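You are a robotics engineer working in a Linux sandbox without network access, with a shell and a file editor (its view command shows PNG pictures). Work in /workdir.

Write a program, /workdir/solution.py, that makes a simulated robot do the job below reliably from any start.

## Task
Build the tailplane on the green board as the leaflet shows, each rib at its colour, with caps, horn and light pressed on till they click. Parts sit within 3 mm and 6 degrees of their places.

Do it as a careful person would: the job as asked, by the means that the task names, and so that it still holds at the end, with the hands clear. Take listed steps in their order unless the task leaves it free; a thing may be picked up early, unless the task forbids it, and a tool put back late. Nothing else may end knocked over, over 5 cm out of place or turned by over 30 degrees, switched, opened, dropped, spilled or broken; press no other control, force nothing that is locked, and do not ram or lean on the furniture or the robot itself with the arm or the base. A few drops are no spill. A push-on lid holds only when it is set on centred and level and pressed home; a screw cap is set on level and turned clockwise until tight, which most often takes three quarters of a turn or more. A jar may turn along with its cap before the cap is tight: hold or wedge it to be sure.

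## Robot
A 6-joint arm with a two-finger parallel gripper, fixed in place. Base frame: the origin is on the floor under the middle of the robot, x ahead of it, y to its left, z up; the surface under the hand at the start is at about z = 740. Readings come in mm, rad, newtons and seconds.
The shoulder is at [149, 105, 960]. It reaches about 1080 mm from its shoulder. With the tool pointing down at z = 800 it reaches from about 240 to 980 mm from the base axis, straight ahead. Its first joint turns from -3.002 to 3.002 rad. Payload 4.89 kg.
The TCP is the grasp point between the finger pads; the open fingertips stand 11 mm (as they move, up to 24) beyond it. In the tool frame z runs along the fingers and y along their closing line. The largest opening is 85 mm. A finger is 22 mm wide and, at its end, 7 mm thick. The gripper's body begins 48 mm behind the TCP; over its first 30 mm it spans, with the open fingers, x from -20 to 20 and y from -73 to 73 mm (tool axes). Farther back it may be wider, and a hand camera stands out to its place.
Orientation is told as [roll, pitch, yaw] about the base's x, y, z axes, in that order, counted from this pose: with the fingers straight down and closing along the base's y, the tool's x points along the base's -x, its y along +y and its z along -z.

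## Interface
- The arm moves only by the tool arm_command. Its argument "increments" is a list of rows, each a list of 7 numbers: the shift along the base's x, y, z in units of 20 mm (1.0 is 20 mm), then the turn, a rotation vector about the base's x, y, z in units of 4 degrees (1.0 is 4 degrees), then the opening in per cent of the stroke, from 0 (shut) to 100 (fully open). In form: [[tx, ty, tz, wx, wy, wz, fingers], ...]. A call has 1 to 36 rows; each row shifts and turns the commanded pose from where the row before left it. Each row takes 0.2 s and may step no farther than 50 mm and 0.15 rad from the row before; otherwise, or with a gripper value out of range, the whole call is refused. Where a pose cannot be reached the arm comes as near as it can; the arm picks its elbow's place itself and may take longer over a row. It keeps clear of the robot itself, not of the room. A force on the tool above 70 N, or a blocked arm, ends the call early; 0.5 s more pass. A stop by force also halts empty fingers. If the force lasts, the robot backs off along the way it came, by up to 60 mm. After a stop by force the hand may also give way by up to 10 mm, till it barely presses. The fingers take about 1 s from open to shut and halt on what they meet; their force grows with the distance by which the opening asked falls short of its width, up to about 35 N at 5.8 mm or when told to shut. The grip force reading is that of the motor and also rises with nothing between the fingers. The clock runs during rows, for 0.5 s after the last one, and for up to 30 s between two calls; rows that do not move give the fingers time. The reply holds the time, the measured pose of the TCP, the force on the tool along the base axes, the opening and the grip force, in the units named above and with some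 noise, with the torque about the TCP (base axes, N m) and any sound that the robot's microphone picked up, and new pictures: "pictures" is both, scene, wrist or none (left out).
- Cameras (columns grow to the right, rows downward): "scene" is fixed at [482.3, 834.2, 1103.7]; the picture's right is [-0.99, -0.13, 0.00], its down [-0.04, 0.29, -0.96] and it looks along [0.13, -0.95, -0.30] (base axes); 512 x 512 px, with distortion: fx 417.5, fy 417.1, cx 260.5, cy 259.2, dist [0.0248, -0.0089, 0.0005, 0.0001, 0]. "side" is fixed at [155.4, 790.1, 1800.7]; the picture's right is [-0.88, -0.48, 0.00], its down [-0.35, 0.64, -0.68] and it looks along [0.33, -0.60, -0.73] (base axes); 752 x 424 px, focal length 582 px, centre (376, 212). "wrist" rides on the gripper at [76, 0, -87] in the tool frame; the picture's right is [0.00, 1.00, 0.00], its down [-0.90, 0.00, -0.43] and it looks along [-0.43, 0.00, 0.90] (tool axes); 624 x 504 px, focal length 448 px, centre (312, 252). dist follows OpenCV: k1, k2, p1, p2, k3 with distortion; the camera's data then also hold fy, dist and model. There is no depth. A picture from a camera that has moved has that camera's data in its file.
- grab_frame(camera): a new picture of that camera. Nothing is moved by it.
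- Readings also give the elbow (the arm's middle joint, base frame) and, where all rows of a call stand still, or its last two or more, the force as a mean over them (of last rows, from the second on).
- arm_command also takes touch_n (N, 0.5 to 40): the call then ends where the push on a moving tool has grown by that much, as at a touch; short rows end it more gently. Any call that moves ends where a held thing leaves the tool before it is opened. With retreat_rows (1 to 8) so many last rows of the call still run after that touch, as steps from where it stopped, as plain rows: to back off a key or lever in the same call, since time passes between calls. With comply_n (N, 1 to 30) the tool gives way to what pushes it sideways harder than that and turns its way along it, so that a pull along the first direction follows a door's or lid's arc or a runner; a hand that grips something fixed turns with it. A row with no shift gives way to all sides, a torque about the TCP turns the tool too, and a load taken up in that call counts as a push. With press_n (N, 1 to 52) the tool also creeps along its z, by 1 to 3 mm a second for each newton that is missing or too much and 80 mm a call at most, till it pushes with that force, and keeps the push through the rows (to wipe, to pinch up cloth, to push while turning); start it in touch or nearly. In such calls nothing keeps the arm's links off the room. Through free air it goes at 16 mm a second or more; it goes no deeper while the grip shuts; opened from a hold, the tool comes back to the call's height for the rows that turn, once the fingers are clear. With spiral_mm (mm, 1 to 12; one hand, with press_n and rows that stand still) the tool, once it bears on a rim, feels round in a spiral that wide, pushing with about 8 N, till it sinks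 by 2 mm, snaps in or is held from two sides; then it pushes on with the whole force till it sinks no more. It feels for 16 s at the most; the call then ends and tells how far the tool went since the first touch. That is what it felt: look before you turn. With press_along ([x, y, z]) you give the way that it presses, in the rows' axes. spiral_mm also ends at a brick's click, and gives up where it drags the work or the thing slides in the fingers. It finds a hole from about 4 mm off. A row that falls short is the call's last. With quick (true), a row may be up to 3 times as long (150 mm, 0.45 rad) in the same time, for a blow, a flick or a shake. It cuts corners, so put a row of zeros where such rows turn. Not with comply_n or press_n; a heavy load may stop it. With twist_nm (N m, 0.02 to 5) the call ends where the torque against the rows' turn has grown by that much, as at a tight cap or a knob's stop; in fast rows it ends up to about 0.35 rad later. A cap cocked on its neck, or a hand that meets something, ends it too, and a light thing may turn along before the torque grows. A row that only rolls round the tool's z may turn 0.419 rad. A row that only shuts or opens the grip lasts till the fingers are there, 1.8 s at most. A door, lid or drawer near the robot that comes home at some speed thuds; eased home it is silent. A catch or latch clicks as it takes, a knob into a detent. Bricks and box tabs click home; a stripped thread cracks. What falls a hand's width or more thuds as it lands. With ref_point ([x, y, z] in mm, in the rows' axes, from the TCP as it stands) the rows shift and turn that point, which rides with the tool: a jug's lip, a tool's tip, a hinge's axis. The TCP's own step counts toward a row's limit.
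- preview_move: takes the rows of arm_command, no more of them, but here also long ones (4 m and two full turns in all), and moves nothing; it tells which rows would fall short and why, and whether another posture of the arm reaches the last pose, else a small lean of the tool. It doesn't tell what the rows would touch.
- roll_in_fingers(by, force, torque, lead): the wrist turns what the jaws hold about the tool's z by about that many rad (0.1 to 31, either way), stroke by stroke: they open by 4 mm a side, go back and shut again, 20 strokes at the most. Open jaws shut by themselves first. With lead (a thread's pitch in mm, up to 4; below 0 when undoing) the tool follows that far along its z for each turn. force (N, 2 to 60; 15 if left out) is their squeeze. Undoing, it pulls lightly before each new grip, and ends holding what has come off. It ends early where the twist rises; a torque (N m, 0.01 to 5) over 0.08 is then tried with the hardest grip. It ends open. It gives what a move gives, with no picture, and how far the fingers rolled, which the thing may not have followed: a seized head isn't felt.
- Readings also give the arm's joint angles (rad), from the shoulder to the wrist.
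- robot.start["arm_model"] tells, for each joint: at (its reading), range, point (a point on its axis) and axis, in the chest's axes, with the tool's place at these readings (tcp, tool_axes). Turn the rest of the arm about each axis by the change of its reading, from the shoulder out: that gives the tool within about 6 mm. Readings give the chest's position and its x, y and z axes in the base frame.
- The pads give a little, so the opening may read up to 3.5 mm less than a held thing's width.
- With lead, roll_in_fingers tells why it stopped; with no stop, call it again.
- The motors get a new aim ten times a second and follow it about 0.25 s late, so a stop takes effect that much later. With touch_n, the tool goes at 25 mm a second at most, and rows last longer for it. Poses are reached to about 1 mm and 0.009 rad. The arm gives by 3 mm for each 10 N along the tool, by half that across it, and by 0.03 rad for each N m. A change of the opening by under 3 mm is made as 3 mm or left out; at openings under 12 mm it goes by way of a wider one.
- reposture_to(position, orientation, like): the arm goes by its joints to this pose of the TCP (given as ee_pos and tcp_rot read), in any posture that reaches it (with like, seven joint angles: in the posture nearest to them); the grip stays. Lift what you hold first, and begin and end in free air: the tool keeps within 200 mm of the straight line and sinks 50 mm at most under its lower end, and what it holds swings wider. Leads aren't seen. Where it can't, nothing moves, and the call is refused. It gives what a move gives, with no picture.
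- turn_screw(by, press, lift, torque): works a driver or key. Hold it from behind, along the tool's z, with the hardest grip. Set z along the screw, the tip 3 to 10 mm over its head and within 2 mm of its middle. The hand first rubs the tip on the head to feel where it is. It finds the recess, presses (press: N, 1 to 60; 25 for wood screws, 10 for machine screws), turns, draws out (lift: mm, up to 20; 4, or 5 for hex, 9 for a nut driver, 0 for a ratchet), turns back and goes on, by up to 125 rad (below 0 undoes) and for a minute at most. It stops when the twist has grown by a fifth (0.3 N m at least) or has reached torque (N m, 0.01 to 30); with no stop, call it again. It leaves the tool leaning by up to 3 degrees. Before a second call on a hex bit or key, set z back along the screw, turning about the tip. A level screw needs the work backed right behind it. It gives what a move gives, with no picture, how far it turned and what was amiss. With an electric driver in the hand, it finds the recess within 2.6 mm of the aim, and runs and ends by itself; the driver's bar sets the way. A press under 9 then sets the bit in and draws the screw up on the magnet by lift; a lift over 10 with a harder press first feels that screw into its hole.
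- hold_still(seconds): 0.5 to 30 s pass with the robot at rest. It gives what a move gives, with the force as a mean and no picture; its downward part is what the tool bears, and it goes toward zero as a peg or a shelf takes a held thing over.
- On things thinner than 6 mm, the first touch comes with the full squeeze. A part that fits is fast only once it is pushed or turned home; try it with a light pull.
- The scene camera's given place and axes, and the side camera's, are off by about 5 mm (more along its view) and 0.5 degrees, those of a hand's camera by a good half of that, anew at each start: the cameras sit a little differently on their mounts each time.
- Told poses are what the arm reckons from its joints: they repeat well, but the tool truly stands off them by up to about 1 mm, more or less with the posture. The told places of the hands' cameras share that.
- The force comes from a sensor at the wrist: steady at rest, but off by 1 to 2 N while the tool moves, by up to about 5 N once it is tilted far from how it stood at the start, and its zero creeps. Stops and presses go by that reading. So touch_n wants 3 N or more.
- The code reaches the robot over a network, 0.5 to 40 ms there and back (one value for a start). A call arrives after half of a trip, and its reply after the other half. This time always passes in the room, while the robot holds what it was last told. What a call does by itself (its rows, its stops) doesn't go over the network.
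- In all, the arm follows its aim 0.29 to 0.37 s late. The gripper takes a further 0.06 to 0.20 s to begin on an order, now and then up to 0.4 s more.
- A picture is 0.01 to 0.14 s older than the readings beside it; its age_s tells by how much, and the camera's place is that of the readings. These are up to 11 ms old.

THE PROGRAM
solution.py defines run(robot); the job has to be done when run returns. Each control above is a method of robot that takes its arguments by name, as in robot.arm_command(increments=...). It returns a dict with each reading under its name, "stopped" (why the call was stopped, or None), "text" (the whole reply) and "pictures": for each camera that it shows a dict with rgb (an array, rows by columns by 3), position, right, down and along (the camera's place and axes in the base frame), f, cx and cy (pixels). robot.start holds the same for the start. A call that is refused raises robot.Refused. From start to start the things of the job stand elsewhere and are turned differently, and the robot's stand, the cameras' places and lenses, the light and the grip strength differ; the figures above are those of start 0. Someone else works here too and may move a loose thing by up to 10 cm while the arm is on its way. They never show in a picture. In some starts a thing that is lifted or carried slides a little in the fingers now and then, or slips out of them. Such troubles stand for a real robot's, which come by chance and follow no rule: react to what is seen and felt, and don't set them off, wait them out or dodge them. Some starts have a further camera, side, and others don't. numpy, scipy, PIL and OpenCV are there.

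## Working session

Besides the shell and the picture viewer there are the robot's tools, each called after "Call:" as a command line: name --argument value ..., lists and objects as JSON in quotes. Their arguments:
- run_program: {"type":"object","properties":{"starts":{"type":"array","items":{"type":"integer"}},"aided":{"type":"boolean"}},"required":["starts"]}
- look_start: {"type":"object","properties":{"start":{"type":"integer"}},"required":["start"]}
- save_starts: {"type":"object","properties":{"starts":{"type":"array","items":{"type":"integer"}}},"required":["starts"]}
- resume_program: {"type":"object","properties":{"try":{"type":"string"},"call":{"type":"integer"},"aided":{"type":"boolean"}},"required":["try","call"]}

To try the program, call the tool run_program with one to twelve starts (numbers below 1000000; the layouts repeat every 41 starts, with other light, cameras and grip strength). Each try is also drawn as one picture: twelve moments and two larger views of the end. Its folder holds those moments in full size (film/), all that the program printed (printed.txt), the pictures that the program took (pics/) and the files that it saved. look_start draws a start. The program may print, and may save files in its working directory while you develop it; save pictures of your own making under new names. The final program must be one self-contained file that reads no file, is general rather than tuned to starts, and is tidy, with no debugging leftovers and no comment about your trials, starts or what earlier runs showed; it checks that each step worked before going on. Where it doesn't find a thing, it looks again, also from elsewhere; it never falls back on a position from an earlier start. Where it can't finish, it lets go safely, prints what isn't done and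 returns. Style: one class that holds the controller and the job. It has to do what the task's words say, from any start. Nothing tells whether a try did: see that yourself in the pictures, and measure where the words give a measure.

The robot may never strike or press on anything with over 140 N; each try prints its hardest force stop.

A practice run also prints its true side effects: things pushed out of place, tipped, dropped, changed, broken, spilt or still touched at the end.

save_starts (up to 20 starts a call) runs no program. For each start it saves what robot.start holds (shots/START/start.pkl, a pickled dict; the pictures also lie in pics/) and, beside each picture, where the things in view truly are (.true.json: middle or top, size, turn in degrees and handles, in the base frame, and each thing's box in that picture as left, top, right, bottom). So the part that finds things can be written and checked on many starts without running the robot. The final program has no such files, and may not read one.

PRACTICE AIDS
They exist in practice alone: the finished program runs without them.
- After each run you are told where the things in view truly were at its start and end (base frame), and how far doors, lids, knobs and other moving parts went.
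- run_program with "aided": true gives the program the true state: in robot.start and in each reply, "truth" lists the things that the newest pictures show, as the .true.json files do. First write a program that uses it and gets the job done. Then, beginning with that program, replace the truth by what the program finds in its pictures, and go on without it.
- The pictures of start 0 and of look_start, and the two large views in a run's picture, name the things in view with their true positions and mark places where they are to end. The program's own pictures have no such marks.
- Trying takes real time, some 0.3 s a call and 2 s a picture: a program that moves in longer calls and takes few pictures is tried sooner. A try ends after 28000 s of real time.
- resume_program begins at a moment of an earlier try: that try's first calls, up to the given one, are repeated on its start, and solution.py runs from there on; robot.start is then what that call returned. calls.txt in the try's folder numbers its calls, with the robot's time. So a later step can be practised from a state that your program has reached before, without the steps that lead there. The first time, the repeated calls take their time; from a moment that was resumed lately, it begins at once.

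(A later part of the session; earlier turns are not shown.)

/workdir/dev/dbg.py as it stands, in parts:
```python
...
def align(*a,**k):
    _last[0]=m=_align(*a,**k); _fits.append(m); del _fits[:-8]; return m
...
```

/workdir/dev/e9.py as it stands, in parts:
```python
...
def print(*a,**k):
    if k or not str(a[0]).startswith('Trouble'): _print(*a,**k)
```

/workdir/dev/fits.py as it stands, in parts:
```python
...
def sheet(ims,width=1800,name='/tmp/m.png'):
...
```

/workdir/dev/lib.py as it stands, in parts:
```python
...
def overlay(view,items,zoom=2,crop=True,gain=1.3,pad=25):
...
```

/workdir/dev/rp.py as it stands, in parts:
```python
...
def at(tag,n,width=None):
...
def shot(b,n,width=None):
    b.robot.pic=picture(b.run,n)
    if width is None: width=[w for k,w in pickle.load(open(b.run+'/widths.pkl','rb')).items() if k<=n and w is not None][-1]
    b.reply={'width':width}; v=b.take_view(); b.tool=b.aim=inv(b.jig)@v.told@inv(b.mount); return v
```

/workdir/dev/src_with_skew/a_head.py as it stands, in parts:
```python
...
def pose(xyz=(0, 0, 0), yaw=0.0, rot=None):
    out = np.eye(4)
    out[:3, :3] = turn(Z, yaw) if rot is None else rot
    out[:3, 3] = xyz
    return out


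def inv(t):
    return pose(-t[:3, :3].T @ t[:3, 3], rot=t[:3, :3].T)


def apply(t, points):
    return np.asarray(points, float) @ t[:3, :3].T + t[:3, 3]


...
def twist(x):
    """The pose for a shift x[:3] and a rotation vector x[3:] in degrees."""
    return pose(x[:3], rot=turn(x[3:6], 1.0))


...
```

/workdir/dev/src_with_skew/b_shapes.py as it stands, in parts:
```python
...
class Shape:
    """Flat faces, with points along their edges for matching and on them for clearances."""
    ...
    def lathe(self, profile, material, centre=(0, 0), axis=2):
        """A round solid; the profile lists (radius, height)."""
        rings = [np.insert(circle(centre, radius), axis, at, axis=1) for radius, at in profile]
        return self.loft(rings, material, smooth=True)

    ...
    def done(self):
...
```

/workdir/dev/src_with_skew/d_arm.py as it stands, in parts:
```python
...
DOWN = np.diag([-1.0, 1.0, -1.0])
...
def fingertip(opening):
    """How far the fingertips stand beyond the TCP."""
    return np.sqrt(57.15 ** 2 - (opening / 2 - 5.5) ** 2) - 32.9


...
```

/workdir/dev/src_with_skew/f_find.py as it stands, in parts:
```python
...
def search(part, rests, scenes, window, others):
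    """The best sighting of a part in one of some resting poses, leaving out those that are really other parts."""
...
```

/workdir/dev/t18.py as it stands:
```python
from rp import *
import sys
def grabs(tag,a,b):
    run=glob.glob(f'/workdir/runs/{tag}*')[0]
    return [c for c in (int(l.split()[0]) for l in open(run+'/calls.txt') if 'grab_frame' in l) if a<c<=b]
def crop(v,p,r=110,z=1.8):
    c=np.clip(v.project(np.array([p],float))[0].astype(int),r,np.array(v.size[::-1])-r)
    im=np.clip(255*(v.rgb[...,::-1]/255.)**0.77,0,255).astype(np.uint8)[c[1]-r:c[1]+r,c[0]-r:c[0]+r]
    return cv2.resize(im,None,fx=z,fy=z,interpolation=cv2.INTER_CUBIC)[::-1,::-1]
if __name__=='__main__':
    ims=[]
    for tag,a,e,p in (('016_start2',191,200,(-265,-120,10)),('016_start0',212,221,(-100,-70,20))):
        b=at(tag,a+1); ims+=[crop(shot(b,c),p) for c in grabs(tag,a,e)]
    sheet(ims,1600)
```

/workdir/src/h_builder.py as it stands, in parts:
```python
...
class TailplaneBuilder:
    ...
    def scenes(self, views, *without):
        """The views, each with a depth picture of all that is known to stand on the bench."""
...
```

```bash
cd /workdir/dev; for s in 16 27 17; do echo "--- $s"; awk '/== tip bracket/,0' ../runs/026_start$s/log.txt | grep -v "^$" | cut -c1-200 | awk '/nowhere/{n++} n<1' | grep -v "misfit.* 0\.[0-9] " | tail -n 62; done
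```

```text
--- 16
   check 5s
== elevator (after #247, t=494)
   plan cost 0.9 w 48 open 62 tip [ 0.  -1.2  3. ] lean 0 0  goal [  0. -85.  16.   0.   0.   0.] 0.7s
   #249 confirm sup 0.50 col 1.00 [ 0.7 -0.1 -0.  -0.  -0.  -0. ]
   #255 took w 48.8
   #257 gauge sup 0.89 col 1.00 [-0.2  0.2 -0.1 -0.1  0.   0.1] +- [0.1 0.1 0.2 0.4 0.2 0.1] w 48.8 0.2s
   offset board sup 0.68 col 1.00 [ 0.3 -0.5 -0.   0.   0.   0. ]
      #261 {'touch_n': 9} tcp [  1.3 -87.   40.5] F [-0.9 -1.   4.5] T [-8. -4.  3.] w 48.8  
   lower drop 0 short -0.0 off [ 0.7 -0.1 -0.   0.2 -0.   0. ]
   check 5s
== root cap (after #269, t=548)
   plan cost 3.7 w 16 open 30 tip [0.  0.  5.5] lean 0 0  goal [-102.  -85.   28.    0.    0.   30.] 0.5s
   #271 confirm sup 0.94 col 1.00 [ 0.1 -0.2 -0.   0.  -0.  -0. ]
   #276 took w 15.7
   #278 gauge sup 0.72 col 1.00 [ 0.5 -0.1  0.1  0.   0.  -0. ] +- [0.3 0.2 0.4 0.5 0.3 0.7] w 15.7 0.2s
   offset root bracket sup 0.90 col 0.91 [ 0.1 -0.   0.  -0.   0.   0. ]
      #281 {'touch_n': 9} tcp [-101.4  -84.2   59.9] F [-0.5 -1.4  6.9] T [ 2. -1.  2.] w 15.7  
   lower drop 0 short 1.0 off [ 0.2  0.1  1.   0.2 -0.3 -0.2]
      #282 {'press_n': 22} tcp [-101.2  -83.8   59.8] F [-1.4 -4.9 21. ] T [-11.   3.   2.] w 15.7  
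   #283 push [22] clicked False
      #288 {'touch_n': 5} tcp [-101.7  -85.3   66.9] F [-0.1 -0.2  1.2] T [8. 1. 1.] w 0.0 stopped in row 8: touch 
      #289 {'press_n': 25} tcp [-101.3  -84.9   65.3] F [-0.6 -5.2 26.2] T [-9.  0.  2.] w 0.0  heard: snap
   #290 push (25, 38, 51) clicked True
   #291 tamp (25, 38, 51) clicked True
== tip cap (after #291, t=590)
   plan cost 1.8 w 16 open 30 tip [0. 0. 4.] lean 0 2  goal [101.7 -85.5  30.   -0.6  -1.4  29.9] 0.5s
   #293 confirm sup 0.94 col 1.00 [ 0.3  0.  -0.   0.  -0.  -0. ]
   #298 took w 15.7
   #300 gauge sup 0.81 col 1.00 [-2.   0.2  4.  -0.2 -2.7 -0. ] +- [2.5 0.2 2.4 0.9 7.9 1. ] w 15.7 0.2s
   offset tip bracket sup 0.68 col 1.00 [ 0.3 -0.6 -0.   0.   0.   0. ]
      #303 {'touch_n': 9} tcp [101.4 -86.9  67.4] F [-0.3  0.2  1.4] T [ 5. -3.  2.] w 15.7 stopped in row 6: touch 
      #304 {} tcp [101.4 -86.9  67.3] F [-0.7 -0.9  5. ] T [ 7. -1.  1.] w 15.7  
      #305 {} tcp [101.5 -86.8  67.3] F [-1.  -1.6  9.3] T [3. 2. 2.] w 15.7  
      #306 {} tcp [101.7 -86.6  67.2] F [-1.5 -2.5 13.5] T [2. 4. 1.] w 15.7  
      #307 {} tcp [101.6 -86.5  67.2] F [-0.6 -1.4 17.4] T [ 5. -2.  2.] w 15.7  
   lower drop 0 short 4.0 off [ 1.3  1.   4.   0.4 -0.7  0.1]
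   #309 gauge sup 0.80 col 1.00 [-0.2 -0.  -0.  -0.  -0.   0. ] +- [0.3 0.2 0.4 0.5 0.3 0.7] w 15.7 0.2s
   offset tip bracket sup 0.63 col 1.00 [ 0.2 -0.4 -0.   0.   0.   0. ]
      #312 {'touch_n': 9} tcp [100.7 -86.6  67.4] F [-0.4  0.3  1.6] T [ 4. -4.  2.] w 15.7 stopped in row 6: touch 
      #313 {} tcp [100.8 -86.6  67.3] F [-0.9 -0.7  5. ] T [ 2. -4.  1.] w 15.7  
      #314 {} tcp [100.9 -86.5  67.3] F [-1.3 -1.5  9.6] T [-3. -2.  2.] w 15.7  
      #315 {} tcp [101.  -86.3  67.3] F [-2.1 -2.8 13.5] T [-2. -3.  1.] w 15.7  
      #316 {} tcp [101.  -86.3  67.2] F [-1.3 -2.2 17. ] T [-0. -5.  1.] w 15.7  
      #317 {} tcp [101.1 -86.4  67.2] F [-1.9 -0.8 16.7] T [9. 3. 2.] w 15.7  
   lower drop 0 short 4.0 off [ 0.6  0.8  4.   0.3 -0.2  0.1]
      #318 {'press_n': 22} tcp [101.  -87.1  66.3] F [-1.5 -3.2 21.3] T [-0. -2.  0.] w 15.7  
   #319 push [22] clicked False
      #325 {'press_n': 25} tcp [103.5 -84.7  66.2] F [ 1.4 -3.3 26.4] T [-28.  12.   2.] w 0.0  
      #326 {'press_n': 38} tcp [103.4 -84.3  66. ] F [ 0.1 -5.6 38.8] T [-42.  23.   2.] w 0.0  
      #327 {'press_n': 51} tcp [103.6 -84.2  65.9] F [-2.2 -6.3 50.9] T [-52.  33.   2.] w 0.0  
   #328 push (25, 38, 51) clicked False
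   #329 tamp (25, 38, 51) clicked False
   !! #329 put: the tip cap has not clicked 
== tip cap (after #330, t=648)
   plan cost 1.9 w 16 open 30 tip [0. 0. 4.] lean 2 2  goal [101.7 -85.5  30.   -0.6  -1.4  29.9] 0.3s
   #332 confirm sup 0.30 col 1.00 [-4.5 -3.7 -0.  -0.   0.  -0.1]
   plan cost 2.7 w 16 open 30 tip [0. 0. 4.] lean 2 2  goal [101.7 -85.5  30.   -1.   -1.3  59.9] 0.4s
   #334 confirm sup 0.44 col 1.00 [-2.3 -1.9 -0.  -0.   0.   0. ]
   !! #340 take: the fingers missed the tip cap [18.4, 30.1, 30.1]
   find_again tip cap [ 94.8 -91.   37.7]
   #349 locate tip cap           0.29 8s
   #367 locate tip cap           0.28 17s
--- 27
   lower drop 0 short 6.7 off [ 0.5  0.2  6.7  0.4 -0.3  0.1]
   #367 gauge sup 0.67 col 1.00 [-0.2  0.  -0.  -0.  -0.  -0. ] +- [0.3 0.2 0.5 0.5 0.3 0.7] w 16.0 0.2s
   offset tip bracket sup 0.78 col 1.00 [-0.1  0.1  0.   0.   0.   0.1]
      #370 {'touch_n': 9} tcp [101.8 -85.8  66.4] F [-1.5 -0.3  1.4] T [  4. -20.   3.] w 16.0 stopped in row 5: touch 
      #371 {} tcp [101.9 -85.8  66.4] F [-1.4 -0.7  5.2] T [  0. -18.   3.] w 16.0  
      #372 {} tcp [102.  -85.6  66.3] F [-1.8 -1.8  9.4] T [  1. -16.   2.] w 16.0  
      #373 {} tcp [102.1 -85.4  66.3] F [-2.2 -3.  13.8] T [ -2. -15.   2.] w 16.0  
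      #374 {} tcp [102.1 -85.7  66. ] F [-2.2 -1.5 17. ] T [ -3. -10.   3.] w 16.0  
      #375 {} tcp [102.2 -85.8  66. ] F [-2.3 -1.2 17.5] T [  2. -13.   4.] w 16.0  
      #376 {} tcp [102.2 -85.8  66. ] F [-2.1 -1.3 17.5] T [  3. -16.   3.] w 16.0  
      #377 {} tcp [102.3 -85.8  66. ] F [-2.1 -1.  17.4] T [ -2. -15.   3.] w 16.0  
   lower drop 0 short 6.5 off [ 0.3 -0.   6.5  0.2  0.1 -0.4]
   #379 gauge sup 0.53 col 1.00 [-0.   0.1  0.  -0.  -0.  -0. ] +- [0.3 0.2 0.5 0.5 0.3 0.7] w 16.0 0.2s
   offset tip bracket sup 0.56 col 1.00 [ 0.8 -0.2  0.  -0.   0.   0. ]
      #382 {'touch_n': 9} tcp [102.3 -85.7  66.2] F [-1.3 -0.1  0.8] T [  1. -19.   3.] w 16.0 stopped in row 6: touch 
      #383 {} tcp [102.3 -85.7  66.1] F [-1.6 -1.1  4.8] T [  1. -18.   3.] w 16.0  
      #384 {} tcp [102.4 -85.5  66.1] F [-1.8 -2.   9.3] T [  0. -14.   3.] w 16.0  
      #385 {} tcp [102.5 -85.3  66.1] F [-2.4 -3.2 13.6] T [  0. -17.   3.] w 16.0  
      #386 {} tcp [102.5 -85.4  66. ] F [-2.  -1.3 16.9] T [  5. -13.   3.] w 16.0  
      #387 {} tcp [102.6 -85.4  66. ] F [-2.  -1.6 16.7] T [ 10. -15.   2.] w 16.0  
      #388 {} tcp [102.6 -85.4  66. ] F [-1.9 -1.2 16.9] T [  3. -16.   3.] w 16.0  
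   lower drop 0 short 6.5 off [-0.   0.8  6.5  0.4 -0.3  0.1]
      #389 {'press_n': 22} tcp [102.1 -88.2  57.2] F [-2.5 -5.6 16.6] T [ -8. -29.   2.] w 15.5  
   #390 push [22] clicked False
      #395 {'touch_n': 5} tcp [101.8 -84.8  72.3] F [-1.  -0.   0.6] T [  8. -17.   1.] w 0.0 stopped in row 6: touch 
      #396 {'press_n': 25} tcp [102.2 -83.7  71.4] F [-2.3 -0.9 25.2] T [ -7. -10.  -2.] w 0.0  
      #397 {'press_n': 38} tcp [102.4 -83.1  71. ] F [-2.6 -1.9 37.1] T [-20. -14.  -4.] w 0.0  
      #398 {'press_n': 51} tcp [101.8 -81.5  70.2] F [-5.6 -0.6 50.5] T [-33.  -0.  -5.] w 0.0  
   #399 push (25, 38, 51) clicked False
   #400 tamp (25, 38, 51) clicked False
   !! #400 put: the tip cap has not clicked 
== tip cap (after #401, t=832)
   plan cost 1.7 w 16 open 30 tip [0. 0. 4.] lean 0 0  goal [102. -85.  28.   0.   0.   0.] 0.3s
   #403 confirm sup 0.46 col 0.88 [ 0.8 -0.6  0.  -0.  -0.   0. ]
   #408 took w 15.5
   #410 gauge sup 0.55 col 1.00 [-3.3  0.3  1.  -0.2 -3.1 -0. ] +- [2.3 0.3 2.1 1.  8.2 1. ] w 15.5 0.2s
   offset tip bracket sup 0.44 col 0.81 [ 0.1  0.   0.  -0.   0.  -0. ]
      #414 {'touch_n': 9} tcp [100.7 -87.3  60.8] F [-1.1 -0.4  1.7] T [  4. -13.   1.] w 15.5 stopped in row 6: touch 
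      #415 {} tcp [100.8 -87.3  60.7] F [-1.3 -1.4  5.3] T [  5. -14.   1.] w 15.5  
      #416 {} tcp [100.9 -87.2  60.7] F [-1.9 -2.4  9.8] T [  4. -15.  -1.] w 15.5  
      #417 {} tcp [100.9 -87.4  60.6] F [-1.4  0.7 13.6] T [  4. -15.   1.] w 15.5  
      #418 {} tcp [101.1 -87.2  60.6] F [-2.6 -3.8 18.2] T [ -4. -15.   0.] w 15.5  
      #419 {} tcp [101.2 -87.3  60.6] F [-2.4 -0.8 17.5] T [  9. -22.   2.] w 15.5  
      #420 {} tcp [101.1 -87.5  60.6] F [-0.7  1.2 17.3] T [  6. -24.   1.] w 15.5  
   lower drop 0 short 2.9 off [ 0.4 -0.   2.9  0.2 -0.5  0. ]
      #421 {'press_n': 22} tcp [101.1 -87.6  59.6] F [-2.5 -1.2 21.1] T [  3. -18.   0.] w 15.5  
   #422 push [22] clicked False
      #427 {'touch_n': 5} tcp [102.1 -84.6  67.4] F [-1.   0.3  2.2] T [ -2. -14.   1.] w 0.0 stopped in row 8: touch 
      #428 {'press_n': 25} tcp [102.2 -84.1  66.5] F [-2.5 -3.8 24.3] T [-32.   9.   2.] w 0.0  
      #429 {'press_n': 38} tcp [102.4 -83.7  66.3] F [-3.8 -3.8 38.5] T [-45.  13.   1.] w 0.0  
      #430 {'press_n': 51} tcp [102.8 -83.3  66.1] F [-4.8 -6.8 51.5] T [-61.  23.   1.] w 0.0  
   #431 push (25, 38, 51) clicked False
   #432 tamp (25, 38, 51) clicked False
   !! #432 put: the tip cap has not clicked 
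== tip cap (after #433, t=874)
   plan cost 1.7 w 16 open 30 tip [0. 0. 4.] lean 0 0  goal [102. -85.  28.   0.   0.   0.] 0.3s
   !! #435 confirm: the tip cap is not where it was 
      support 0.24 colour 1.00
   !! #435 take: the tip cap is not where it was 
   find_again tip cap [102.  -85.   35.7]
   #444 locate tip cap           0.31 9s
   #462 locate tip cap           0.30 17s
--- 17
== tip bracket (after #223, t=449)
   plan cost 2.4 w 32 open 46 tip [-5.   0.   9.5] lean 0 0  goal [102. -35.  10.   0.   0.  90.] 0.8s
   #225 confirm sup 0.92 col 0.62 [-0.3  0.5  0.1  0.  -0.   0. ]
   #230 took w 32.0
   #232 gauge sup 0.71 col 1.00 [-0.2  0.5 -0.3  0.  -0.  -0.1] +- [0.2 0.2 0.3 0.3 0.3 0.2] w 32.0 0.2s
   offset board sup 0.77 col 1.00 [ 0.3 -0.6 -0.   0.   0.   0.1]
      #235 {'touch_n': 9} tcp [102.3 -40.4  43.5] F [-1.3 -0.6  5.2] T [-8. -9. -2.] w 32.0  
   lower drop 0 short 0.2 off [ 0.3  0.7  0.2  0.1 -0.   0.1]
   check 5s
== elevator (after #243, t=497)
   !! #243 next_carry: there is no way to grip the elevator 
   !! #243 take: there is no way to grip the elevator 
   #243 shove elevator
      #244 {} tcp [505.3 -21.2 102.3] F [-1.4 -2.1 -0.8] T [ 28. -18.   7.] w 0.0  
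      #245 {} tcp [505.4 -21.1  62.1] F [-1.3 -2.9 -0.3] T [ 32. -14.  14.] w 0.0  
      #246 {} tcp [504.7 -20.6  58.2] F [-0.8 -2.5 -0.2] T [ 27. -10.  15.] w 0.0  
      #247 {'touch_n': 4} tcp [504.8 -20.5  18.7] F [-1.3 -2.7 -0.8] T [ 34. -18.  13.] w 0.0  
      #248 {'touch_n': 14} tcp [450.2 -55.1  20.1] F [ 0.2 -2.4  3. ] T [ 33. -14.  11.] w 0.0  
      #249 {} tcp [451.9 -53.8  20.8] F [-1.2 -2.4 -0.6] T [ 30. -15.  11.] w 0.0  
      #250 {} tcp [452.  -53.8 103.4] F [-1.  -2.5 -1. ] T [ 34. -17.  13.] w 0.0  
   find_again elevator [450.1 -46.1  -5.6]
   #256 locate leading edge rod  0.84 [352. -42.  -6.] up [-0.0, -0.0, 1.0] yaw 90 1s
   #256 locate elevator          0.81 [431. -55.  -6.] up [0.0, -0.0, 1.0] yaw 109 2s
== elevator (after #256, t=545)
   plan cost 11.2 w 48 open 62 tip [ 5.  -1.2  7.5] lean 20 20  goal [  0. -85.  16.   0.   0.   0.] 0.3s
   #258 confirm sup 0.72 col 1.00 [-0.1  0.3 -0.1  0.   0.  -0.2]
   #263 took w 48.3
   #265 gauge sup 0.80 col 1.00 [ 0.2  0.5 -0.  -0.2  0.1  0.1] +- [0.1 0.1 0.1 0.4 0.1 0.1] w 48.3 0.4s
   offset board sup 0.85 col 1.00 [ 0.2 -0.4 -0.1 -0.   0.  -0.2]
      #268 {'touch_n': 9} tcp [ -2.7 -87.   43.9] F [-1.3 -1.5  4.6] T [ 17. -10.   6.] w 48.3  
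   lower drop 0 short -0.2 off [ 0.   0.1 -0.2  0.3 -0.   0.2]
   #276 misfit elevator         1.1 [0. 0. 0. 0. 0. 0.] 3 
   check 5s
== root cap (after #276, t=593)
   plan cost 1.7 w 16 open 30 tip [0. 0. 4.] lean 0 0  goal [-102.  -85.   28.    0.    0.   30.] 0.6s
   #278 confirm sup 0.90 col 1.00 [ 0.2 -0.6 -0.  -0.  -0.   0. ]
   #283 took w 15.7
   #285 gauge sup 0.70 col 1.00 [ 0.2  0.1  0.1 -0.   0.   0. ] +- [0.3 0.2 0.4 0.5 0.3 0.7] w 15.7 0.2s
   offset root bracket sup 0.72 col 0.90 [-0.5  0.7  0.   0.  -0.  -0. ]
      #288 {'touch_n': 9} tcp [-102.3  -83.9   58.1] F [-1.5  1.1  1.3] T [-15. -20.  -1.] w 15.7 stopped in row 6: touch 
      #289 {} tcp [-102.3  -83.8   58. ] F [-1.5  0.2  4.4] T [-12. -18.   0.] w 15.7  
      #290 {} tcp [-102.3  -83.7   57.9] F [-1.7 -0.4  8.5] T [-20. -17.   0.] w 15.7  
      #291 {} tcp [-102.2  -83.4   57.8] F [-2.1 -1.4 12.5] T [-22. -19.  -1.] w 15.7  
      #292 {} tcp [-102.4  -83.4   57.7] F [-1.  -1.  16.3] T [-15. -14.  -1.] w 15.7  
   lower drop 0 short 1.2 off [ 0.2  0.9  1.2  0.5 -0.3 -0.1]
      #293 {'press_n': 22} tcp [-102.5  -83.7   56.1] F [-2.6 -4.8 22.5] T [-26. -16.   2.] w 15.7  heard: snap
   #294 push [22] clicked True
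== tip cap (after #296, t=630)
   plan cost 28.6 w 16 open 30 tip [ 0.  8. 13.] lean 40 40  goal [102. -85.  28.   0.   0. -30.] 24.5s
   !! #298 confirm: the tip cap is not where it was 
      support 0.18 colour 0.03
   !! #298 take: the tip cap is not where it was 
   find_again tip cap [-421.5 -119.    -4.2]
   #307 locate tip cap           0.28 6s
   #325 locate tip cap           0.31 18s
```

```bash
cd /workdir/dev; awk '/== root cap/,/#367/' ../runs/026_start27/log.txt | cut -c1-170 | grep -v "{} tcp"; grep -h "locate.*cap\|locate light" ../runs/026_start{16,27,17}/log.txt | head -40 | cut -c1-100 | awk '!/^ *#[3-9][0-9][0-9]/'; ls ../runs/026_start16/fits ../runs/026_start27/fits | grep cap | tr '\n' ' '
cat > /tmp/t.py <<'E'
from t18 import *
ims=[]
for tag,cs in (('026_start16',(278,300,309)),('026_start27',grabs('026_start27',325,380))):
    for c in cs:
        b=at(tag,c); v=shot(b,c)
        p=apply(b.tool,Z*24); im=crop(v,p,60,2.6).copy(); cv2.putText(im,'%s %d'%(tag[-2:],c),(2,14),0,0.5,(255,255,255),1); ims.append(im)
sheet(ims,1600)
E
PYTHONPATH=.:$PYTHONPATH python /tmp/t.py
```

```text
== root cap (after #332, t=734)
   plan cost 1.3 w 16 open 30 tip [0.  0.  2.5] lean 0 1  goal [-101.8  -85.7   30.3    0.2    0.7   30.4] 0.5s
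   #334 confirm sup 0.63 col 1.00 [ 0.4 -0.  -0.   0.  -0.   0. ]
   #339 took w 15.5
   #341 gauge sup 0.38 col 1.00 [ 0.1  0.2  0.  -0.   0.   0. ] +- [0.4 0.3 0.4 0.5 0.3 0.7] w 15.5 0.2s
   offset root bracket sup 0.61 col 1.00 [-0.5 -0.7 -0.  -0.  -0.  -0.1]
      #345 {'touch_n': 9} tcp [-101.3  -86.    56. ] F [-1.2  0.2  2.4] T [  0. -20.   0.] w 15.5  
   lower drop 0 short -0.8 off [ 0.6 -0.2 -0.8 -0.1  0.  -0. ]
      #346 {'press_n': 22} tcp [-101.5  -85.    54.6] F [-1.7 -4.5 23.1] T [-15. -20.   1.] w 15.5  heard: snap
   #347 push [22] clicked True
== tip cap (after #349, t=767)
   plan cost 1.7 w 16 open 30 tip [0. 0. 4.] lean 0 0  goal [102. -85.  28.   0.   0.   0.] 0.5s
   #351 confirm sup 0.69 col 1.00 [-0.  -0.2 -0.   0.  -0.   0. ]
   #356 took w 16.0
   #358 gauge sup 0.68 col 1.00 [-2.   0.4  3.1 -0.2 -2.9 -0. ] +- [2.3 0.2 2.4 0.9 7.4 1. ] w 16.0 0.2s
   offset tip bracket sup 0.43 col 0.79 [ 0.1 -0.   0.   0.   0.   0.1]
      #361 {'touch_n': 9} tcp [102.1 -85.9  66.5] F [-1.4  0.1  1.2] T [  2. -20.   2.] w 16.0 stopped in row 5: touch 
   lower drop 0 short 6.7 off [ 0.5  0.2  6.7  0.4 -0.3  0.1]
   #367 gauge sup 0.67 col 1.00 [-0.2  0.  -0.  -0.  -0.  -0. ] +- [0.3 0.2 0.5 0.5 0.3 0.7] w 16.0 0.2s
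   #29 locate root cap          0.95 [ 211. -230.   -4.] up [0.0, 0.0, 1.0] yaw -0 1s
   #29 locate tip cap           0.95 [ 279. -203.   -4.] up [-0.0, 0.0, 1.0] yaw 0 1s
   #29 locate light             0.89 [ 522. -173.   -2.] up [0.0, -0.0, 1.0] yaw -0 1s
   #29 locate root cap          0.91 [ 197. -211.   -4.] up [0.0, 0.0, 1.0] yaw -0 1s
   #29 locate tip cap           0.81 [ 228. -151.   -4.] up [0.0, 0.0, 1.0] yaw -0 1s
   #29 locate light             0.59 [ 502. -129.   -2.] up [0.0, 0.0, 1.0] yaw -0 1s
271_confirm_root_cap.jpg 278_gauge_root_cap.jpg 293_confirm_tip_cap.jpg 300_gauge_tip_cap.jpg 309_gauge_tip_cap.jpg 332_confirm_tip_cap.jpg 334_confirm_tip_cap.jpg 334_confirm_root_cap.jpg 341_gauge_root_cap.jpg 351_confirm_tip_cap.jpg 358_gauge_tip_cap.jpg 367_gauge_tip_cap.jpg 379_gauge_tip_cap.jpg 403_confirm_tip_cap.jpg 410_gauge_tip_cap.jpg 
```

View /tmp/m.png

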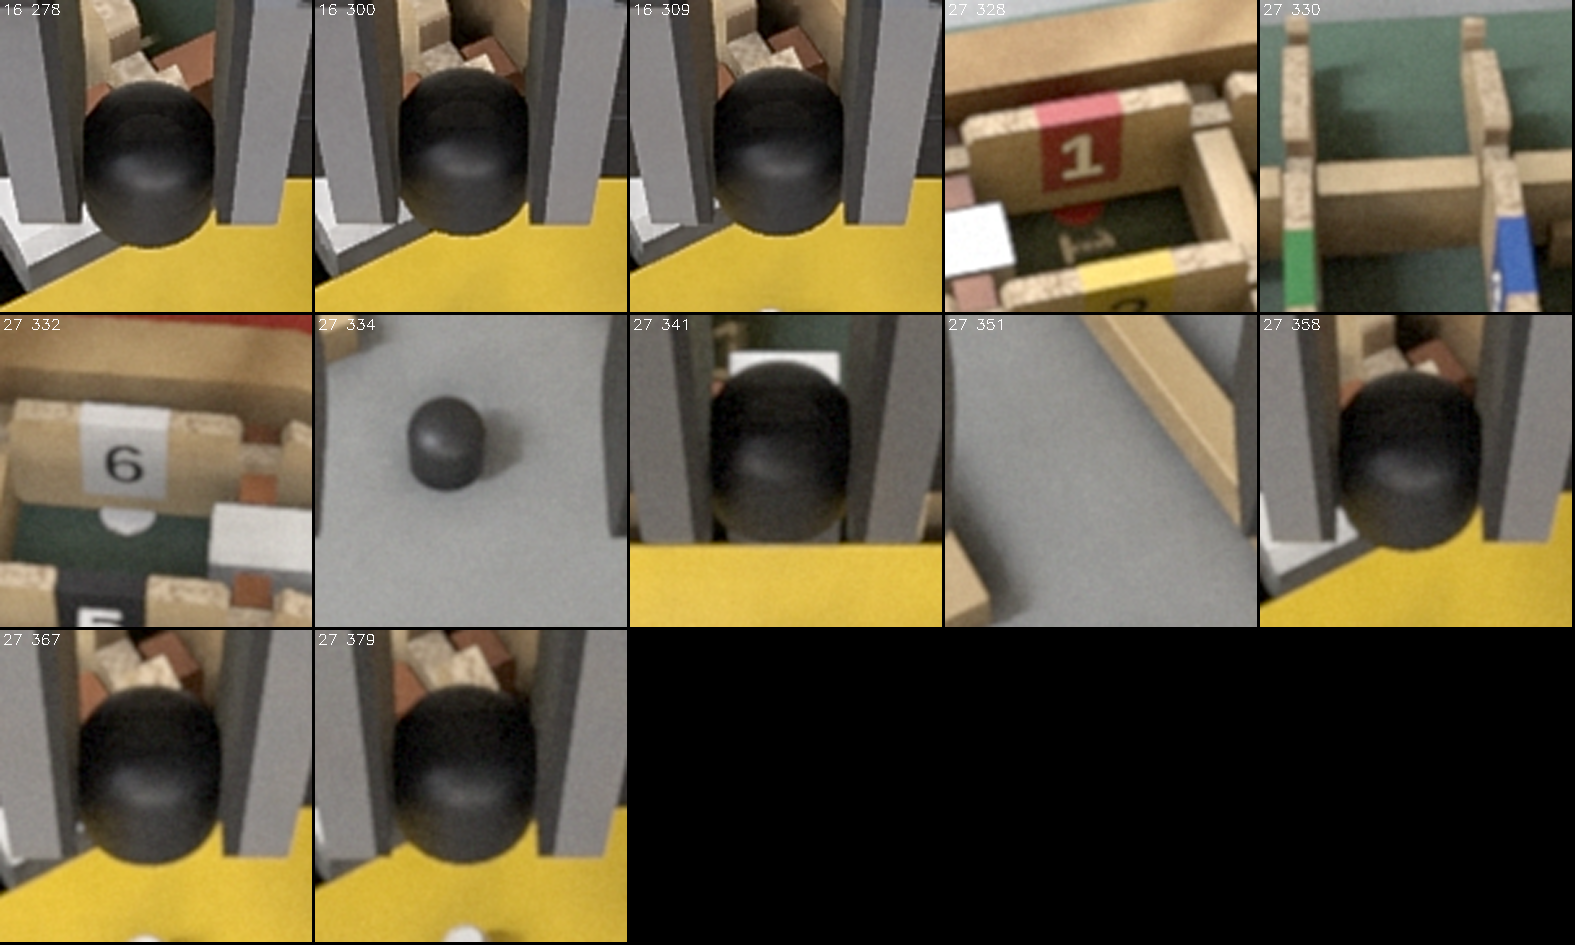

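```bash
cd /workdir/dev; sed -n '/^def align/,/^def colour_share/p' ../src/c_vision.py; grep -h -A12 "^== .*cap\|^== light" ../runs/02[3-6]*/log.txt ../runs/01[5-9]*/log.txt | grep -E "gauge" | cut -c1-110 | awk '{$1=""; print}' | sed 's/+-.*\] w/w/' | paste - - | cut -c1-190 | head -60
```

```text
def align(shape, scenes, place, sigma, search=None, start=None, rounds=3):
    """Fits the parameters x of a shape's pose to the edges in some views.

    scenes lists (view, canvas of everything else); place(x, view) is the shape's pose in the
    camera's frame; sigma is how far each parameter may be expected from zero; search maps up to
    three parameters to the range that is combed through first.  The first three parameters are
    shifts; the edges that fix the worse borne out of the first two count for half of the support.
    """
    sigma = np.asarray(sigma, float)
    x = np.zeros(len(sigma)) if start is None else np.array(start, float)

    def trace(most):
        found = [Outline(view, shape, place(x, view), backdrop, most) for view, backdrop in scenes]
        return [o for o in found if len(o.points) > 3]

    def motion(outline):
        """The pixels of an outline at x and their derivatives."""
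        at = [outline.view.pixels(apply(place(x + d, outline.view), outline.points))
              for d in np.vstack([np.zeros(len(x)), 0.01 * np.eye(len(x))])]
        return at[0], np.stack([(p - at[0]) / 0.01 for p in at[1:]], -1)

    keys, ranges = list(search or {}), np.array(list((search or {}).values()), float)
    while keys:
        outlines = trace(400 // len(scenes))
        if not outlines:
            break
        slopes = [motion(o)[1][..., keys] for o in outlines]
        rates = np.percentile(np.linalg.norm(np.vstack(slopes), axis=1), 85, axis=0) + 1e-6
        scale = int(2 ** np.clip(np.ceil(np.log2((rates * ranges).max() / 9)), 0, 3))
        counts = np.clip(np.ceil(rates * ranges / scale), 1, 12).astype(int)
        trials = np.array(list(itertools.product(
            *[np.linspace(-r, r, 2 * n + 1) for r, n in zip(ranges, counts if len(keys) < 4 else [2] * 6)])), np.float32)
        cells = np.mgrid[-16:17, -16:17].reshape(2, -1).T[:, ::-1]
        score = np.zeros(len(trials))
        for outline, slope in zip(outlines, slopes):
            patch = outline.response(scale * cells[None], scale)
            patch = patch / (patch + 0.2)
            for some in np.array_split(np.arange(len(trials)), len(trials) // 2000 + 1):
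                moves = np.int16(np.clip(np.rint(np.float32(slope) @ trials[some].T / scale), -16, 16)) + 16
                score[some] += outline.weights @ np.take_along_axis(patch, moves[:, 1] * 33 + moves[:, 0], 1)
        x[keys] += trials[np.argmax(score * (1 - 0.01 * np.square(trials / ranges).sum(1)))]
        if scale == 1 and (len(keys) < 4 or counts.max() < 3):
            break
        ranges = np.minimum(ranges, 2.0 * ranges / counts) if len(keys) < 4 else 0.55 * ranges

    spread, support, extent, outlines = sigma, 0.0, 0.0, []
    for reach in [3.0] * (rounds - 2) + [2.0, 1.5]:
        outlines = trace(500)
        if not outlines:
            break
        offsets, strength = map(np.concatenate, zip(*[o.measure(reach) for o in outlines]))
        slope = np.vstack([np.einsum("ij,ijk->ik", o.across, motion(o)[1]) for o in outlines])
        weights = np.concatenate([o.weights for o in outlines])
        step = np.zeros(len(x))
        for _ in range(6):
            miss = offsets - slope @ step
            trust = 0.1 * weights * strength / (1 + (miss / (0.4 * reach)) ** 2) ** 2
            normal = slope.T @ (slope * trust[:, None]) + np.diag(sigma ** -2)
            step = np.linalg.solve(normal, slope.T @ (trust * offsets) - x / sigma ** 2)
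        x = x + step
        spread, extent = np.sqrt(np.diag(np.linalg.inv(normal))), weights.sum()
        borne = strength * ramp(np.abs(miss), 1.4, 0.7)
        bearing = weights[:, None] * unit(slope[:, :3])[:, :2] ** 2
        support = (weights @ borne / extent + ((borne @ bearing + 3) / (bearing.sum(0) + 10)).min()) / 2
    return Match(x, spread, support, extent, outlines)


 gauge sup 0.57 col 1.00 [ 0.3 0.1 0. -0. 0. 0. ] w 15.6 0.2s	 gauge sup 0.67 col 0.90 [ 0.1 -0.1 -0.2 -0. 0.5 0.1] w 14.7 0.1s
 gauge sup 0.69 col 1.00 [ 0.7 -0.4 0.2 0. -0. -0.1] w 14.7 0.1s	 gauge sup 0.60 col 1.00 [-0.1 -0.1 1.2 0. 0.6 0. ] w 15.6 0.2s
 gauge sup 0.76 col 1.00 [ 2. -0.2 -1.7 0. 1.8 -0. ] w 17.7 0.2s	 gauge sup 0.76 col 1.00 [-1. -0.1 1.3 0. 0.1 -0. ] w 14.8 0.2s
 gauge sup 0.79 col 1.00 [-1.1 -0.1 -0.3 0. -0. 0. ] w 15.5 0.2s	 gauge sup 0.64 col 1.00 [ 0.6 0.1 0.2 -0. 0. -0. ] w 15.5 0.2s
 gauge sup 0.80 col 1.00 [ 0.4 -0. 0.1 0. -0. 0. ] w 14.8 0.1s	 gauge sup 0.81 col 1.00 [-0.1 -0.1 0.8 0.1 -0.4 0. ] w 15.5 0.2s
 gauge sup 0.81 col 1.00 [ 0.2 -0.1 0. 0. 0. -0. ] w 18.1 0.2s	 gauge sup 0.72 col 1.00 [ 0.2 -0.1 0.1 0. -0. 0. ] w 16.0 0.1s
 gauge sup 0.58 col 1.00 [ 0.1 -0.1 1.2 0. 0. -0. ] w 15.2 0.2s	 gauge sup 0.90 col 1.00 [-0.2 0.1 0.6 -0. -1. -0.1] w 17.2 0.1s
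 gauge sup 0.68 col 1.00 [-0.8 0. 0.7 -0. 0.2 -0. ] w 17.2 0.1s	 gauge sup 0.70 col 1.00 [ 0.3 -0.1 0.3 0. 1.1 0. ] w 17.6 0.2s
 gauge sup 0.64 col 1.00 [0.6 0. 0.1 0. 0. 0. ] w 15.7 0.2s	 gauge sup 0.73 col 1.00 [ 0.2 0.1 0.9 -0. 0.5 -0. ] w 15.7 0.2s
 gauge sup 0.48 col 1.00 [ 0.2 0.1 0.1 -0. -0. 0. ] w 16.1 0.2s	 gauge sup 0.41 col 1.00 [ 0. 0.1 0. -0. -0. -0. ] w 15.5 0.2s
 gauge sup 0.80 col 1.00 [-0.2 0.1 0. -0. -0. 0. ] w 17.7 0.1s	 gauge sup 0.56 col 1.00 [ 0.1 0.1 -0. -0. 0. 0. ] w 15.7 0.2s
 gauge sup 0.57 col 1.00 [ 0.1 0. 0. -0. 0. 0. ] w 16.0 0.1s	 gauge sup 0.67 col 1.00 [ 0.2 0. -0. -0. 0. 0. ] w 17.9 0.2s
 gauge sup 0.55 col 1.00 [ 0. -0.2 0.5 0. 0.1 -0. ] w 16.0 0.2s	 gauge sup 0.51 col 1.00 [-0.2 0. -0. -0. -0. -0. ] w 16.0 0.2s
 gauge sup 0.72 col 1.00 [-0.1 -0.1 -0.1 0. 0. -0. ] w 18.0 0.2s	 gauge sup 0.55 col 1.00 [ 0.2 -0.1 0. 0. 0. 0. ] w 16.0 0.2s
 gauge sup 0.49 col 1.00 [ 0.1 -0. 0. 0. -0. 0. ] w 16.0 0.2s	 gauge sup 0.76 col 1.00 [ 1.2 -0.4 -1.7 0. -0.2 -0. ] w 18.0 0.2s
 gauge sup 0.72 col 1.00 [ 0.5 -0.1 0.1 0. 0. -0. ] w 15.7 0.2s	 gauge sup 0.81 col 1.00 [-2. 0.2 4. -0.2 -2.7 -0. ] w 15.7 0.2s
 gauge sup 0.80 col 1.00 [-0.2 -0. -0. -0. -0. 0. ] w 15.7 0.2s	 gauge sup 0.70 col 1.00 [ 0.2 0.1 0.1 -0. 0. 0. ] w 15.7 0.2s
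 gauge sup 0.71 col 1.00 [-1.4 -0.2 3.3 0.1 -4.3 -0. ] w 16.0 0.2s	 gauge sup 0.53 col 1.00 [-0.4 0.1 -0. -0. -0. -0. ] w 15.6 0.2s
 gauge sup 0.44 col 1.00 [ 0.3 -0.1 0. 0. 0. -0. ] w 17.7 0.2s	 gauge sup 0.38 col 1.00 [ 0.1 0.2 0. -0. 0. 0. ] w 15.5 0.2s
 gauge sup 0.68 col 1.00 [-2. 0.4 3.1 -0.2 -2.9 -0. ] w 16.0 0.2s	 gauge sup 0.67 col 1.00 [-0.2 0. -0. -0. -0. -0. ] w 16.0 0.2s
 gauge sup 0.55 col 1.00 [-3.3 0.3 1. -0.2 -3.1 -0. ] w 15.5 0.2s	 gauge sup 0.77 col 1.00 [ 0.4 -0.1 0.1 0. 0. -0. ] w 15.9 0.2s
 gauge sup 0.71 col 1.00 [ 0.4 -0.1 0.1 0. 0. 0. ] w 15.1 0.2s	 gauge sup 0.91 col 1.00 [-0. 0.1 0.1 -0. -0. 0. ] w 17.7 0.2s
```

```bash
cd /workdir/dev; cat > /tmp/t.py <<'E'
from t18 import *
ims=[]
for tag,c,name,tipz in (('026_start16',278,'root cap',5.5),('026_start16',300,'tip cap',4),('026_start27',358,'tip cap',4),('026_start27',341,'root cap',2.5)):
    b=at(tag,c); v=shot(b,c); p=b.held=b.P[name]; shape=p.shape
    b.in_hand=inv(pose((0,0,tipz+fingertip(15.8)),rot=DOWN)); scenes=b.scenes([v])
    pads = pose(Z * (fingertip(b.reply["width"]) - 7)); camera, local = inv(v.camera) @ b.tool @ pads, inv(pads) @ b.in_hand
    down = -b.tool[2, :3] * (1, 0, 1)
    trials = [(0.04, 0, (0.8, 0.4, 0.5, 0.5, 0.3, 0.7), {0: 1.5})]
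    trials += [(0.0, sunk, (0.8 + 3 * abs(down[0]), 0.4, 3, 0.7, 3, 0.7), {0: 1.5, 2: 2.5, 4: 4}) for sunk in (1.5, 5)]
    trials += [(-0.2, 4, (6, 0.5, 6, 1, 10, 1), {0: 12, 2: 10, 4: 20})]
    for favour, sunk, sigma, ranges in trials:
        m = align(shape, scenes, lambda x, _: camera @ twist(x) @ local, sigma, ranges, np.r_[sunk * down, 0, 0, 0], rounds=4)
        print(tag,c,'%.2f'%m.support,m.x,len(m.outlines[0].pixels)); ims.append(overlay(v,m.outlines,3,pad=40))
sheet(ims,1300)
E
PYTHONPATH=.:$PYTHONPATH python /tmp/t.py
```

```text
026_start16 278 0.70 [ 1.52  0.03  0.38 -0.01  0.03 -0.  ] 18
026_start16 278 0.73 [ 0.41  0.09  2.14 -0.04  0.98  0.  ] 18
026_start16 278 0.73 [ 0.41  0.1   2.15 -0.05  0.94  0.  ] 18
026_start16 278 0.70 [-1.07  0.41  4.67 -0.25 -5.47 -0.01] 23
026_start16 300 0.47 [ 0.85  0.04  0.25 -0.02  0.01 -0.  ] 17
026_start16 300 0.57 [ 0.17  0.16  1.45 -0.05  0.23  0.  ] 17
026_start16 300 0.57 [ 0.16  0.17  1.46 -0.05  0.22  0.  ] 17
026_start16 300 0.51 [-1.62  0.26  4.06 -0.12 -5.87 -0.01] 21
026_start27 358 0.31 [ 0.53 -0.04  0.17  0.01  0.01  0.  ] 18
026_start27 358 0.50 [ 0.1   0.07  1.36 -0.01  0.01 -0.  ] 19
026_start27 358 0.50 [ 0.1   0.07  1.36 -0.01  0.01 -0.  ] 19
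026_start27 358 0.68 [-2.04  0.39  3.39 -0.2  -3.03 -0.01] 25
026_start27 341 0.39 [ 0.43  0.15  0.15 -0.02  0.    0.  ] 18
026_start27 341 0.46 [-0.07  0.16  0.79 -0.03 -0.27 -0.  ] 18
026_start27 341 0.46 [-0.07  0.16  0.79 -0.03 -0.27 -0.  ] 18
026_start27 341 0.53 [-0.64  0.27  1.6  -0.06 -1.57 -0.  ] 19
```

View /tmp/m.png

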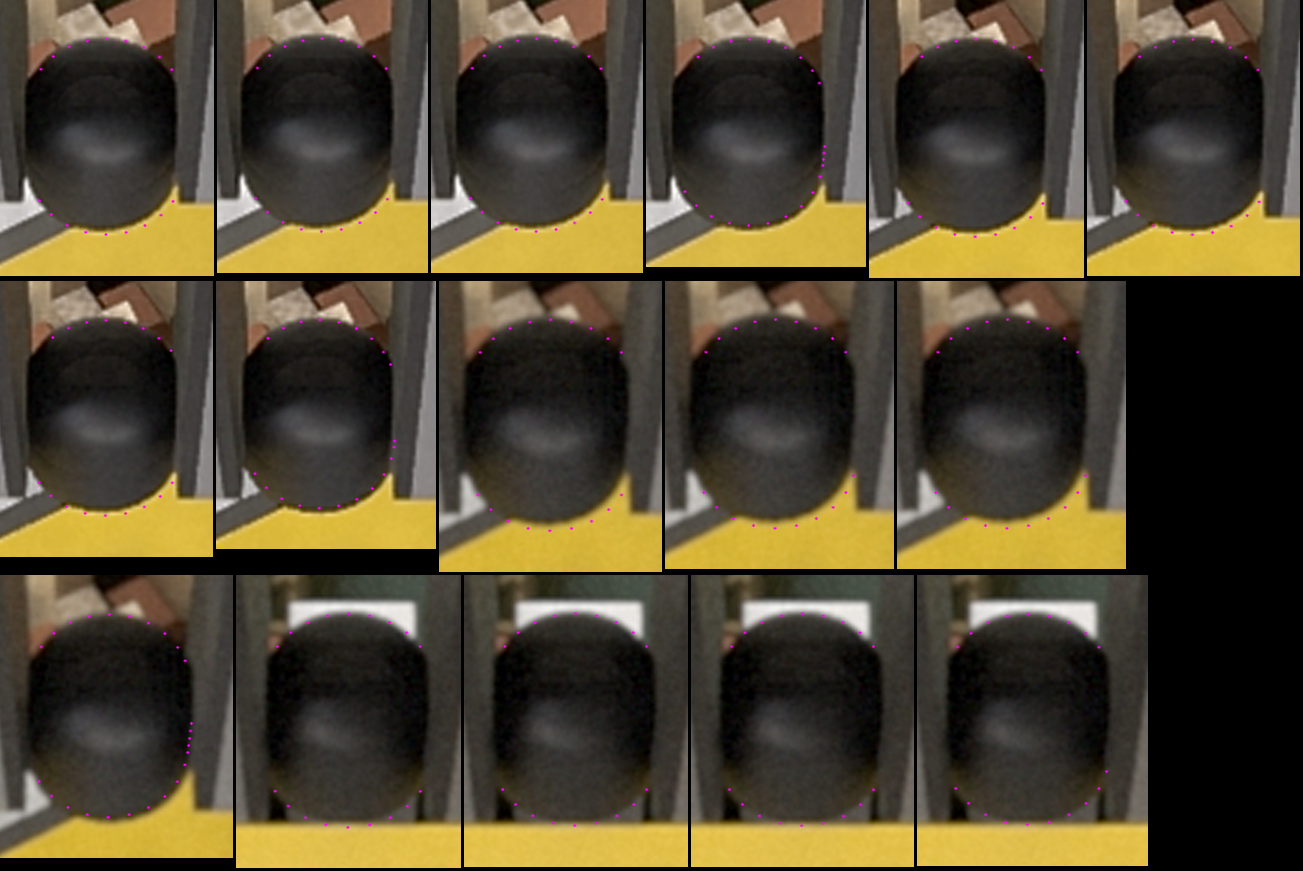

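```bash
cd /workdir/dev; cat > fitdome.py <<'E'
from t18 import *
def cases(pattern):
    out=[]
    for f in sorted(glob.glob('/workdir/runs/02[1-6]*/log.txt')):
        name=None
        for l in open(f):
            if l.startswith('== '): name=l[3:l.index(' (')]; tip=None
            m=re.match(r' +plan cost \S+ w \S+ open \S+ tip \[ *(\S+) +(\S+) +(\S+) *\] lean 0 [012] ',l)
            if m: tip=float(m[3]) if abs(float(m[1]))+abs(float(m[2]))<0.1 else None
            m=re.match(r' +#(\d+) gauge',l)
            if m and name and re.search(pattern,name) and tip: out.append((f.split('/')[-2],int(m[1]),name,tip)); tip=None
    return out
def load_cases(pattern,w):
    L=[]
    for tag,c,name,tip in cases(pattern):
        try: b=at(tag,c); v=shot(b,c)
        except Exception as e: continue
        b.held=b.P[name]; L.append((b.scenes([v]),inv(v.camera)@b.tool,inv(pose((0,0,tip+fingertip(w)),rot=DOWN))))
    return L
def dome(radius,height,crown,material,flat=0.0):
    arc=np.radians([0,15,30,45,60,75,88]); prof=[(flat+(radius-flat)*np.cos(a),height-crown+crown*np.sin(a)) for a in arc]
    return Shape(1.5).lathe([(radius,0)]+prof,material).done()
if __name__=='__main__':
  for pattern,w,mat,R,H in (('cap',15.8,'black',(7.9,),(13.5,14,14.5,15,15.5)),('light',17.6,'green',(8.8,),(18,18.5,19,19.5,20,21))):
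    L=load_cases(pattern,w); print(pattern,len(L))
    for r in R:
      for crown,flat in ((4,4),(5,3),(5,0),(6,0),(7,0),(8,0)):
        row=[]
        for h in H:
            s=dome(r,h,crown,mat,flat); M=[align(s,sc,lambda x,_:cam@twist(x)@loc,(1.5,0.4,0.2,0.3,0.3,0.3),{0:2.0},rounds=4) for sc,cam,loc in L]
            row.append('h%.1f %.2f x%.1f'%(h,np.mean([m.support for m in M]),np.median([m.x[0] for m in M])))
        print(' r',r,'crown',crown,flat,*row,sep=' | ',flush=True)
E
time python fitdome.py
```

```text
cap 21
 r | 7.9 | crown | 4 | 4 | h13.5 0.55 x0.8 | h14.0 0.50 x0.9 | h14.5 0.45 x1.0 | h15.0 0.40 x1.0 | h15.5 0.40 x1.0
 r | 7.9 | crown | 5 | 3 | h13.5 0.55 x0.3 | h14.0 0.53 x0.5 | h14.5 0.54 x0.8 | h15.0 0.45 x1.0 | h15.5 0.41 x1.0
 r | 7.9 | crown | 5 | 0 | h13.5 0.48 x-0.1 | h14.0 0.51 x0.0 | h14.5 0.52 x0.4 | h15.0 0.53 x0.9 | h15.5 0.48 x1.0
 r | 7.9 | crown | 6 | 0 | h13.5 0.48 x-0.2 | h14.0 0.49 x-0.1 | h14.5 0.52 x0.0 | h15.0 0.53 x0.4 | h15.5 0.56 x0.8
 r | 7.9 | crown | 7 | 0 | h13.5 0.47 x-0.5 | h14.0 0.51 x-0.2 | h14.5 0.50 x-0.1 | h15.0 0.53 x0.0 | h15.5 0.54 x0.4
 r | 7.9 | crown | 8 | 0 | h13.5 0.44 x-0.8 | h14.0 0.48 x-0.5 | h14.5 0.54 x-0.2 | h15.0 0.50 x-0.1 | h15.5 0.55 x0.1
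light 5
 r | 8.8 | crown | 4 | 4 | h18.0 0.57 x1.1 | h18.5 0.38 x0.9 | h19.0 0.37 x0.8 | h19.5 0.32 x1.2 | h20.0 0.37 x1.2 | h21.0 0.35 x0.8
 r | 8.8 | crown | 5 | 3 | h18.0 0.66 x0.7 | h18.5 0.60 x1.0 | h19.0 0.45 x1.5 | h19.5 0.37 x0.8 | h20.0 0.35 x1.2 | h21.0 0.37 x1.2
 r | 8.8 | crown | 5 | 0 | h18.0 0.52 x0.5 | h18.5 0.66 x0.8 | h19.0 0.63 x0.9 | h19.5 0.45 x0.9 | h20.0 0.36 x0.8 | h21.0 0.37 x1.2
 r | 8.8 | crown | 6 | 0 | h18.0 0.42 x0.1 | h18.5 0.50 x0.5 | h19.0 0.67 x0.7 | h19.5 0.61 x1.0 | h20.0 0.45 x0.8 | h21.0 0.30 x1.2
 r | 8.8 | crown | 7 | 0 | h18.0 0.36 x-0.4 | h18.5 0.41 x0.0 | h19.0 0.48 x0.5 | h19.5 0.66 x0.7 | h20.0 0.58 x1.0 | h21.0 0.38 x0.8
 r | 8.8 | crown | 8 | 0 | h18.0 0.40 x-0.8 | h18.5 0.38 x-0.4 | h19.0 0.40 x-0.0 | h19.5 0.49 x0.5 | h20.0 0.62 x0.8 | h21.0 0.48 x0.8
real	1m2.168s
user	1m0.870s
sys	0m0.505s
```

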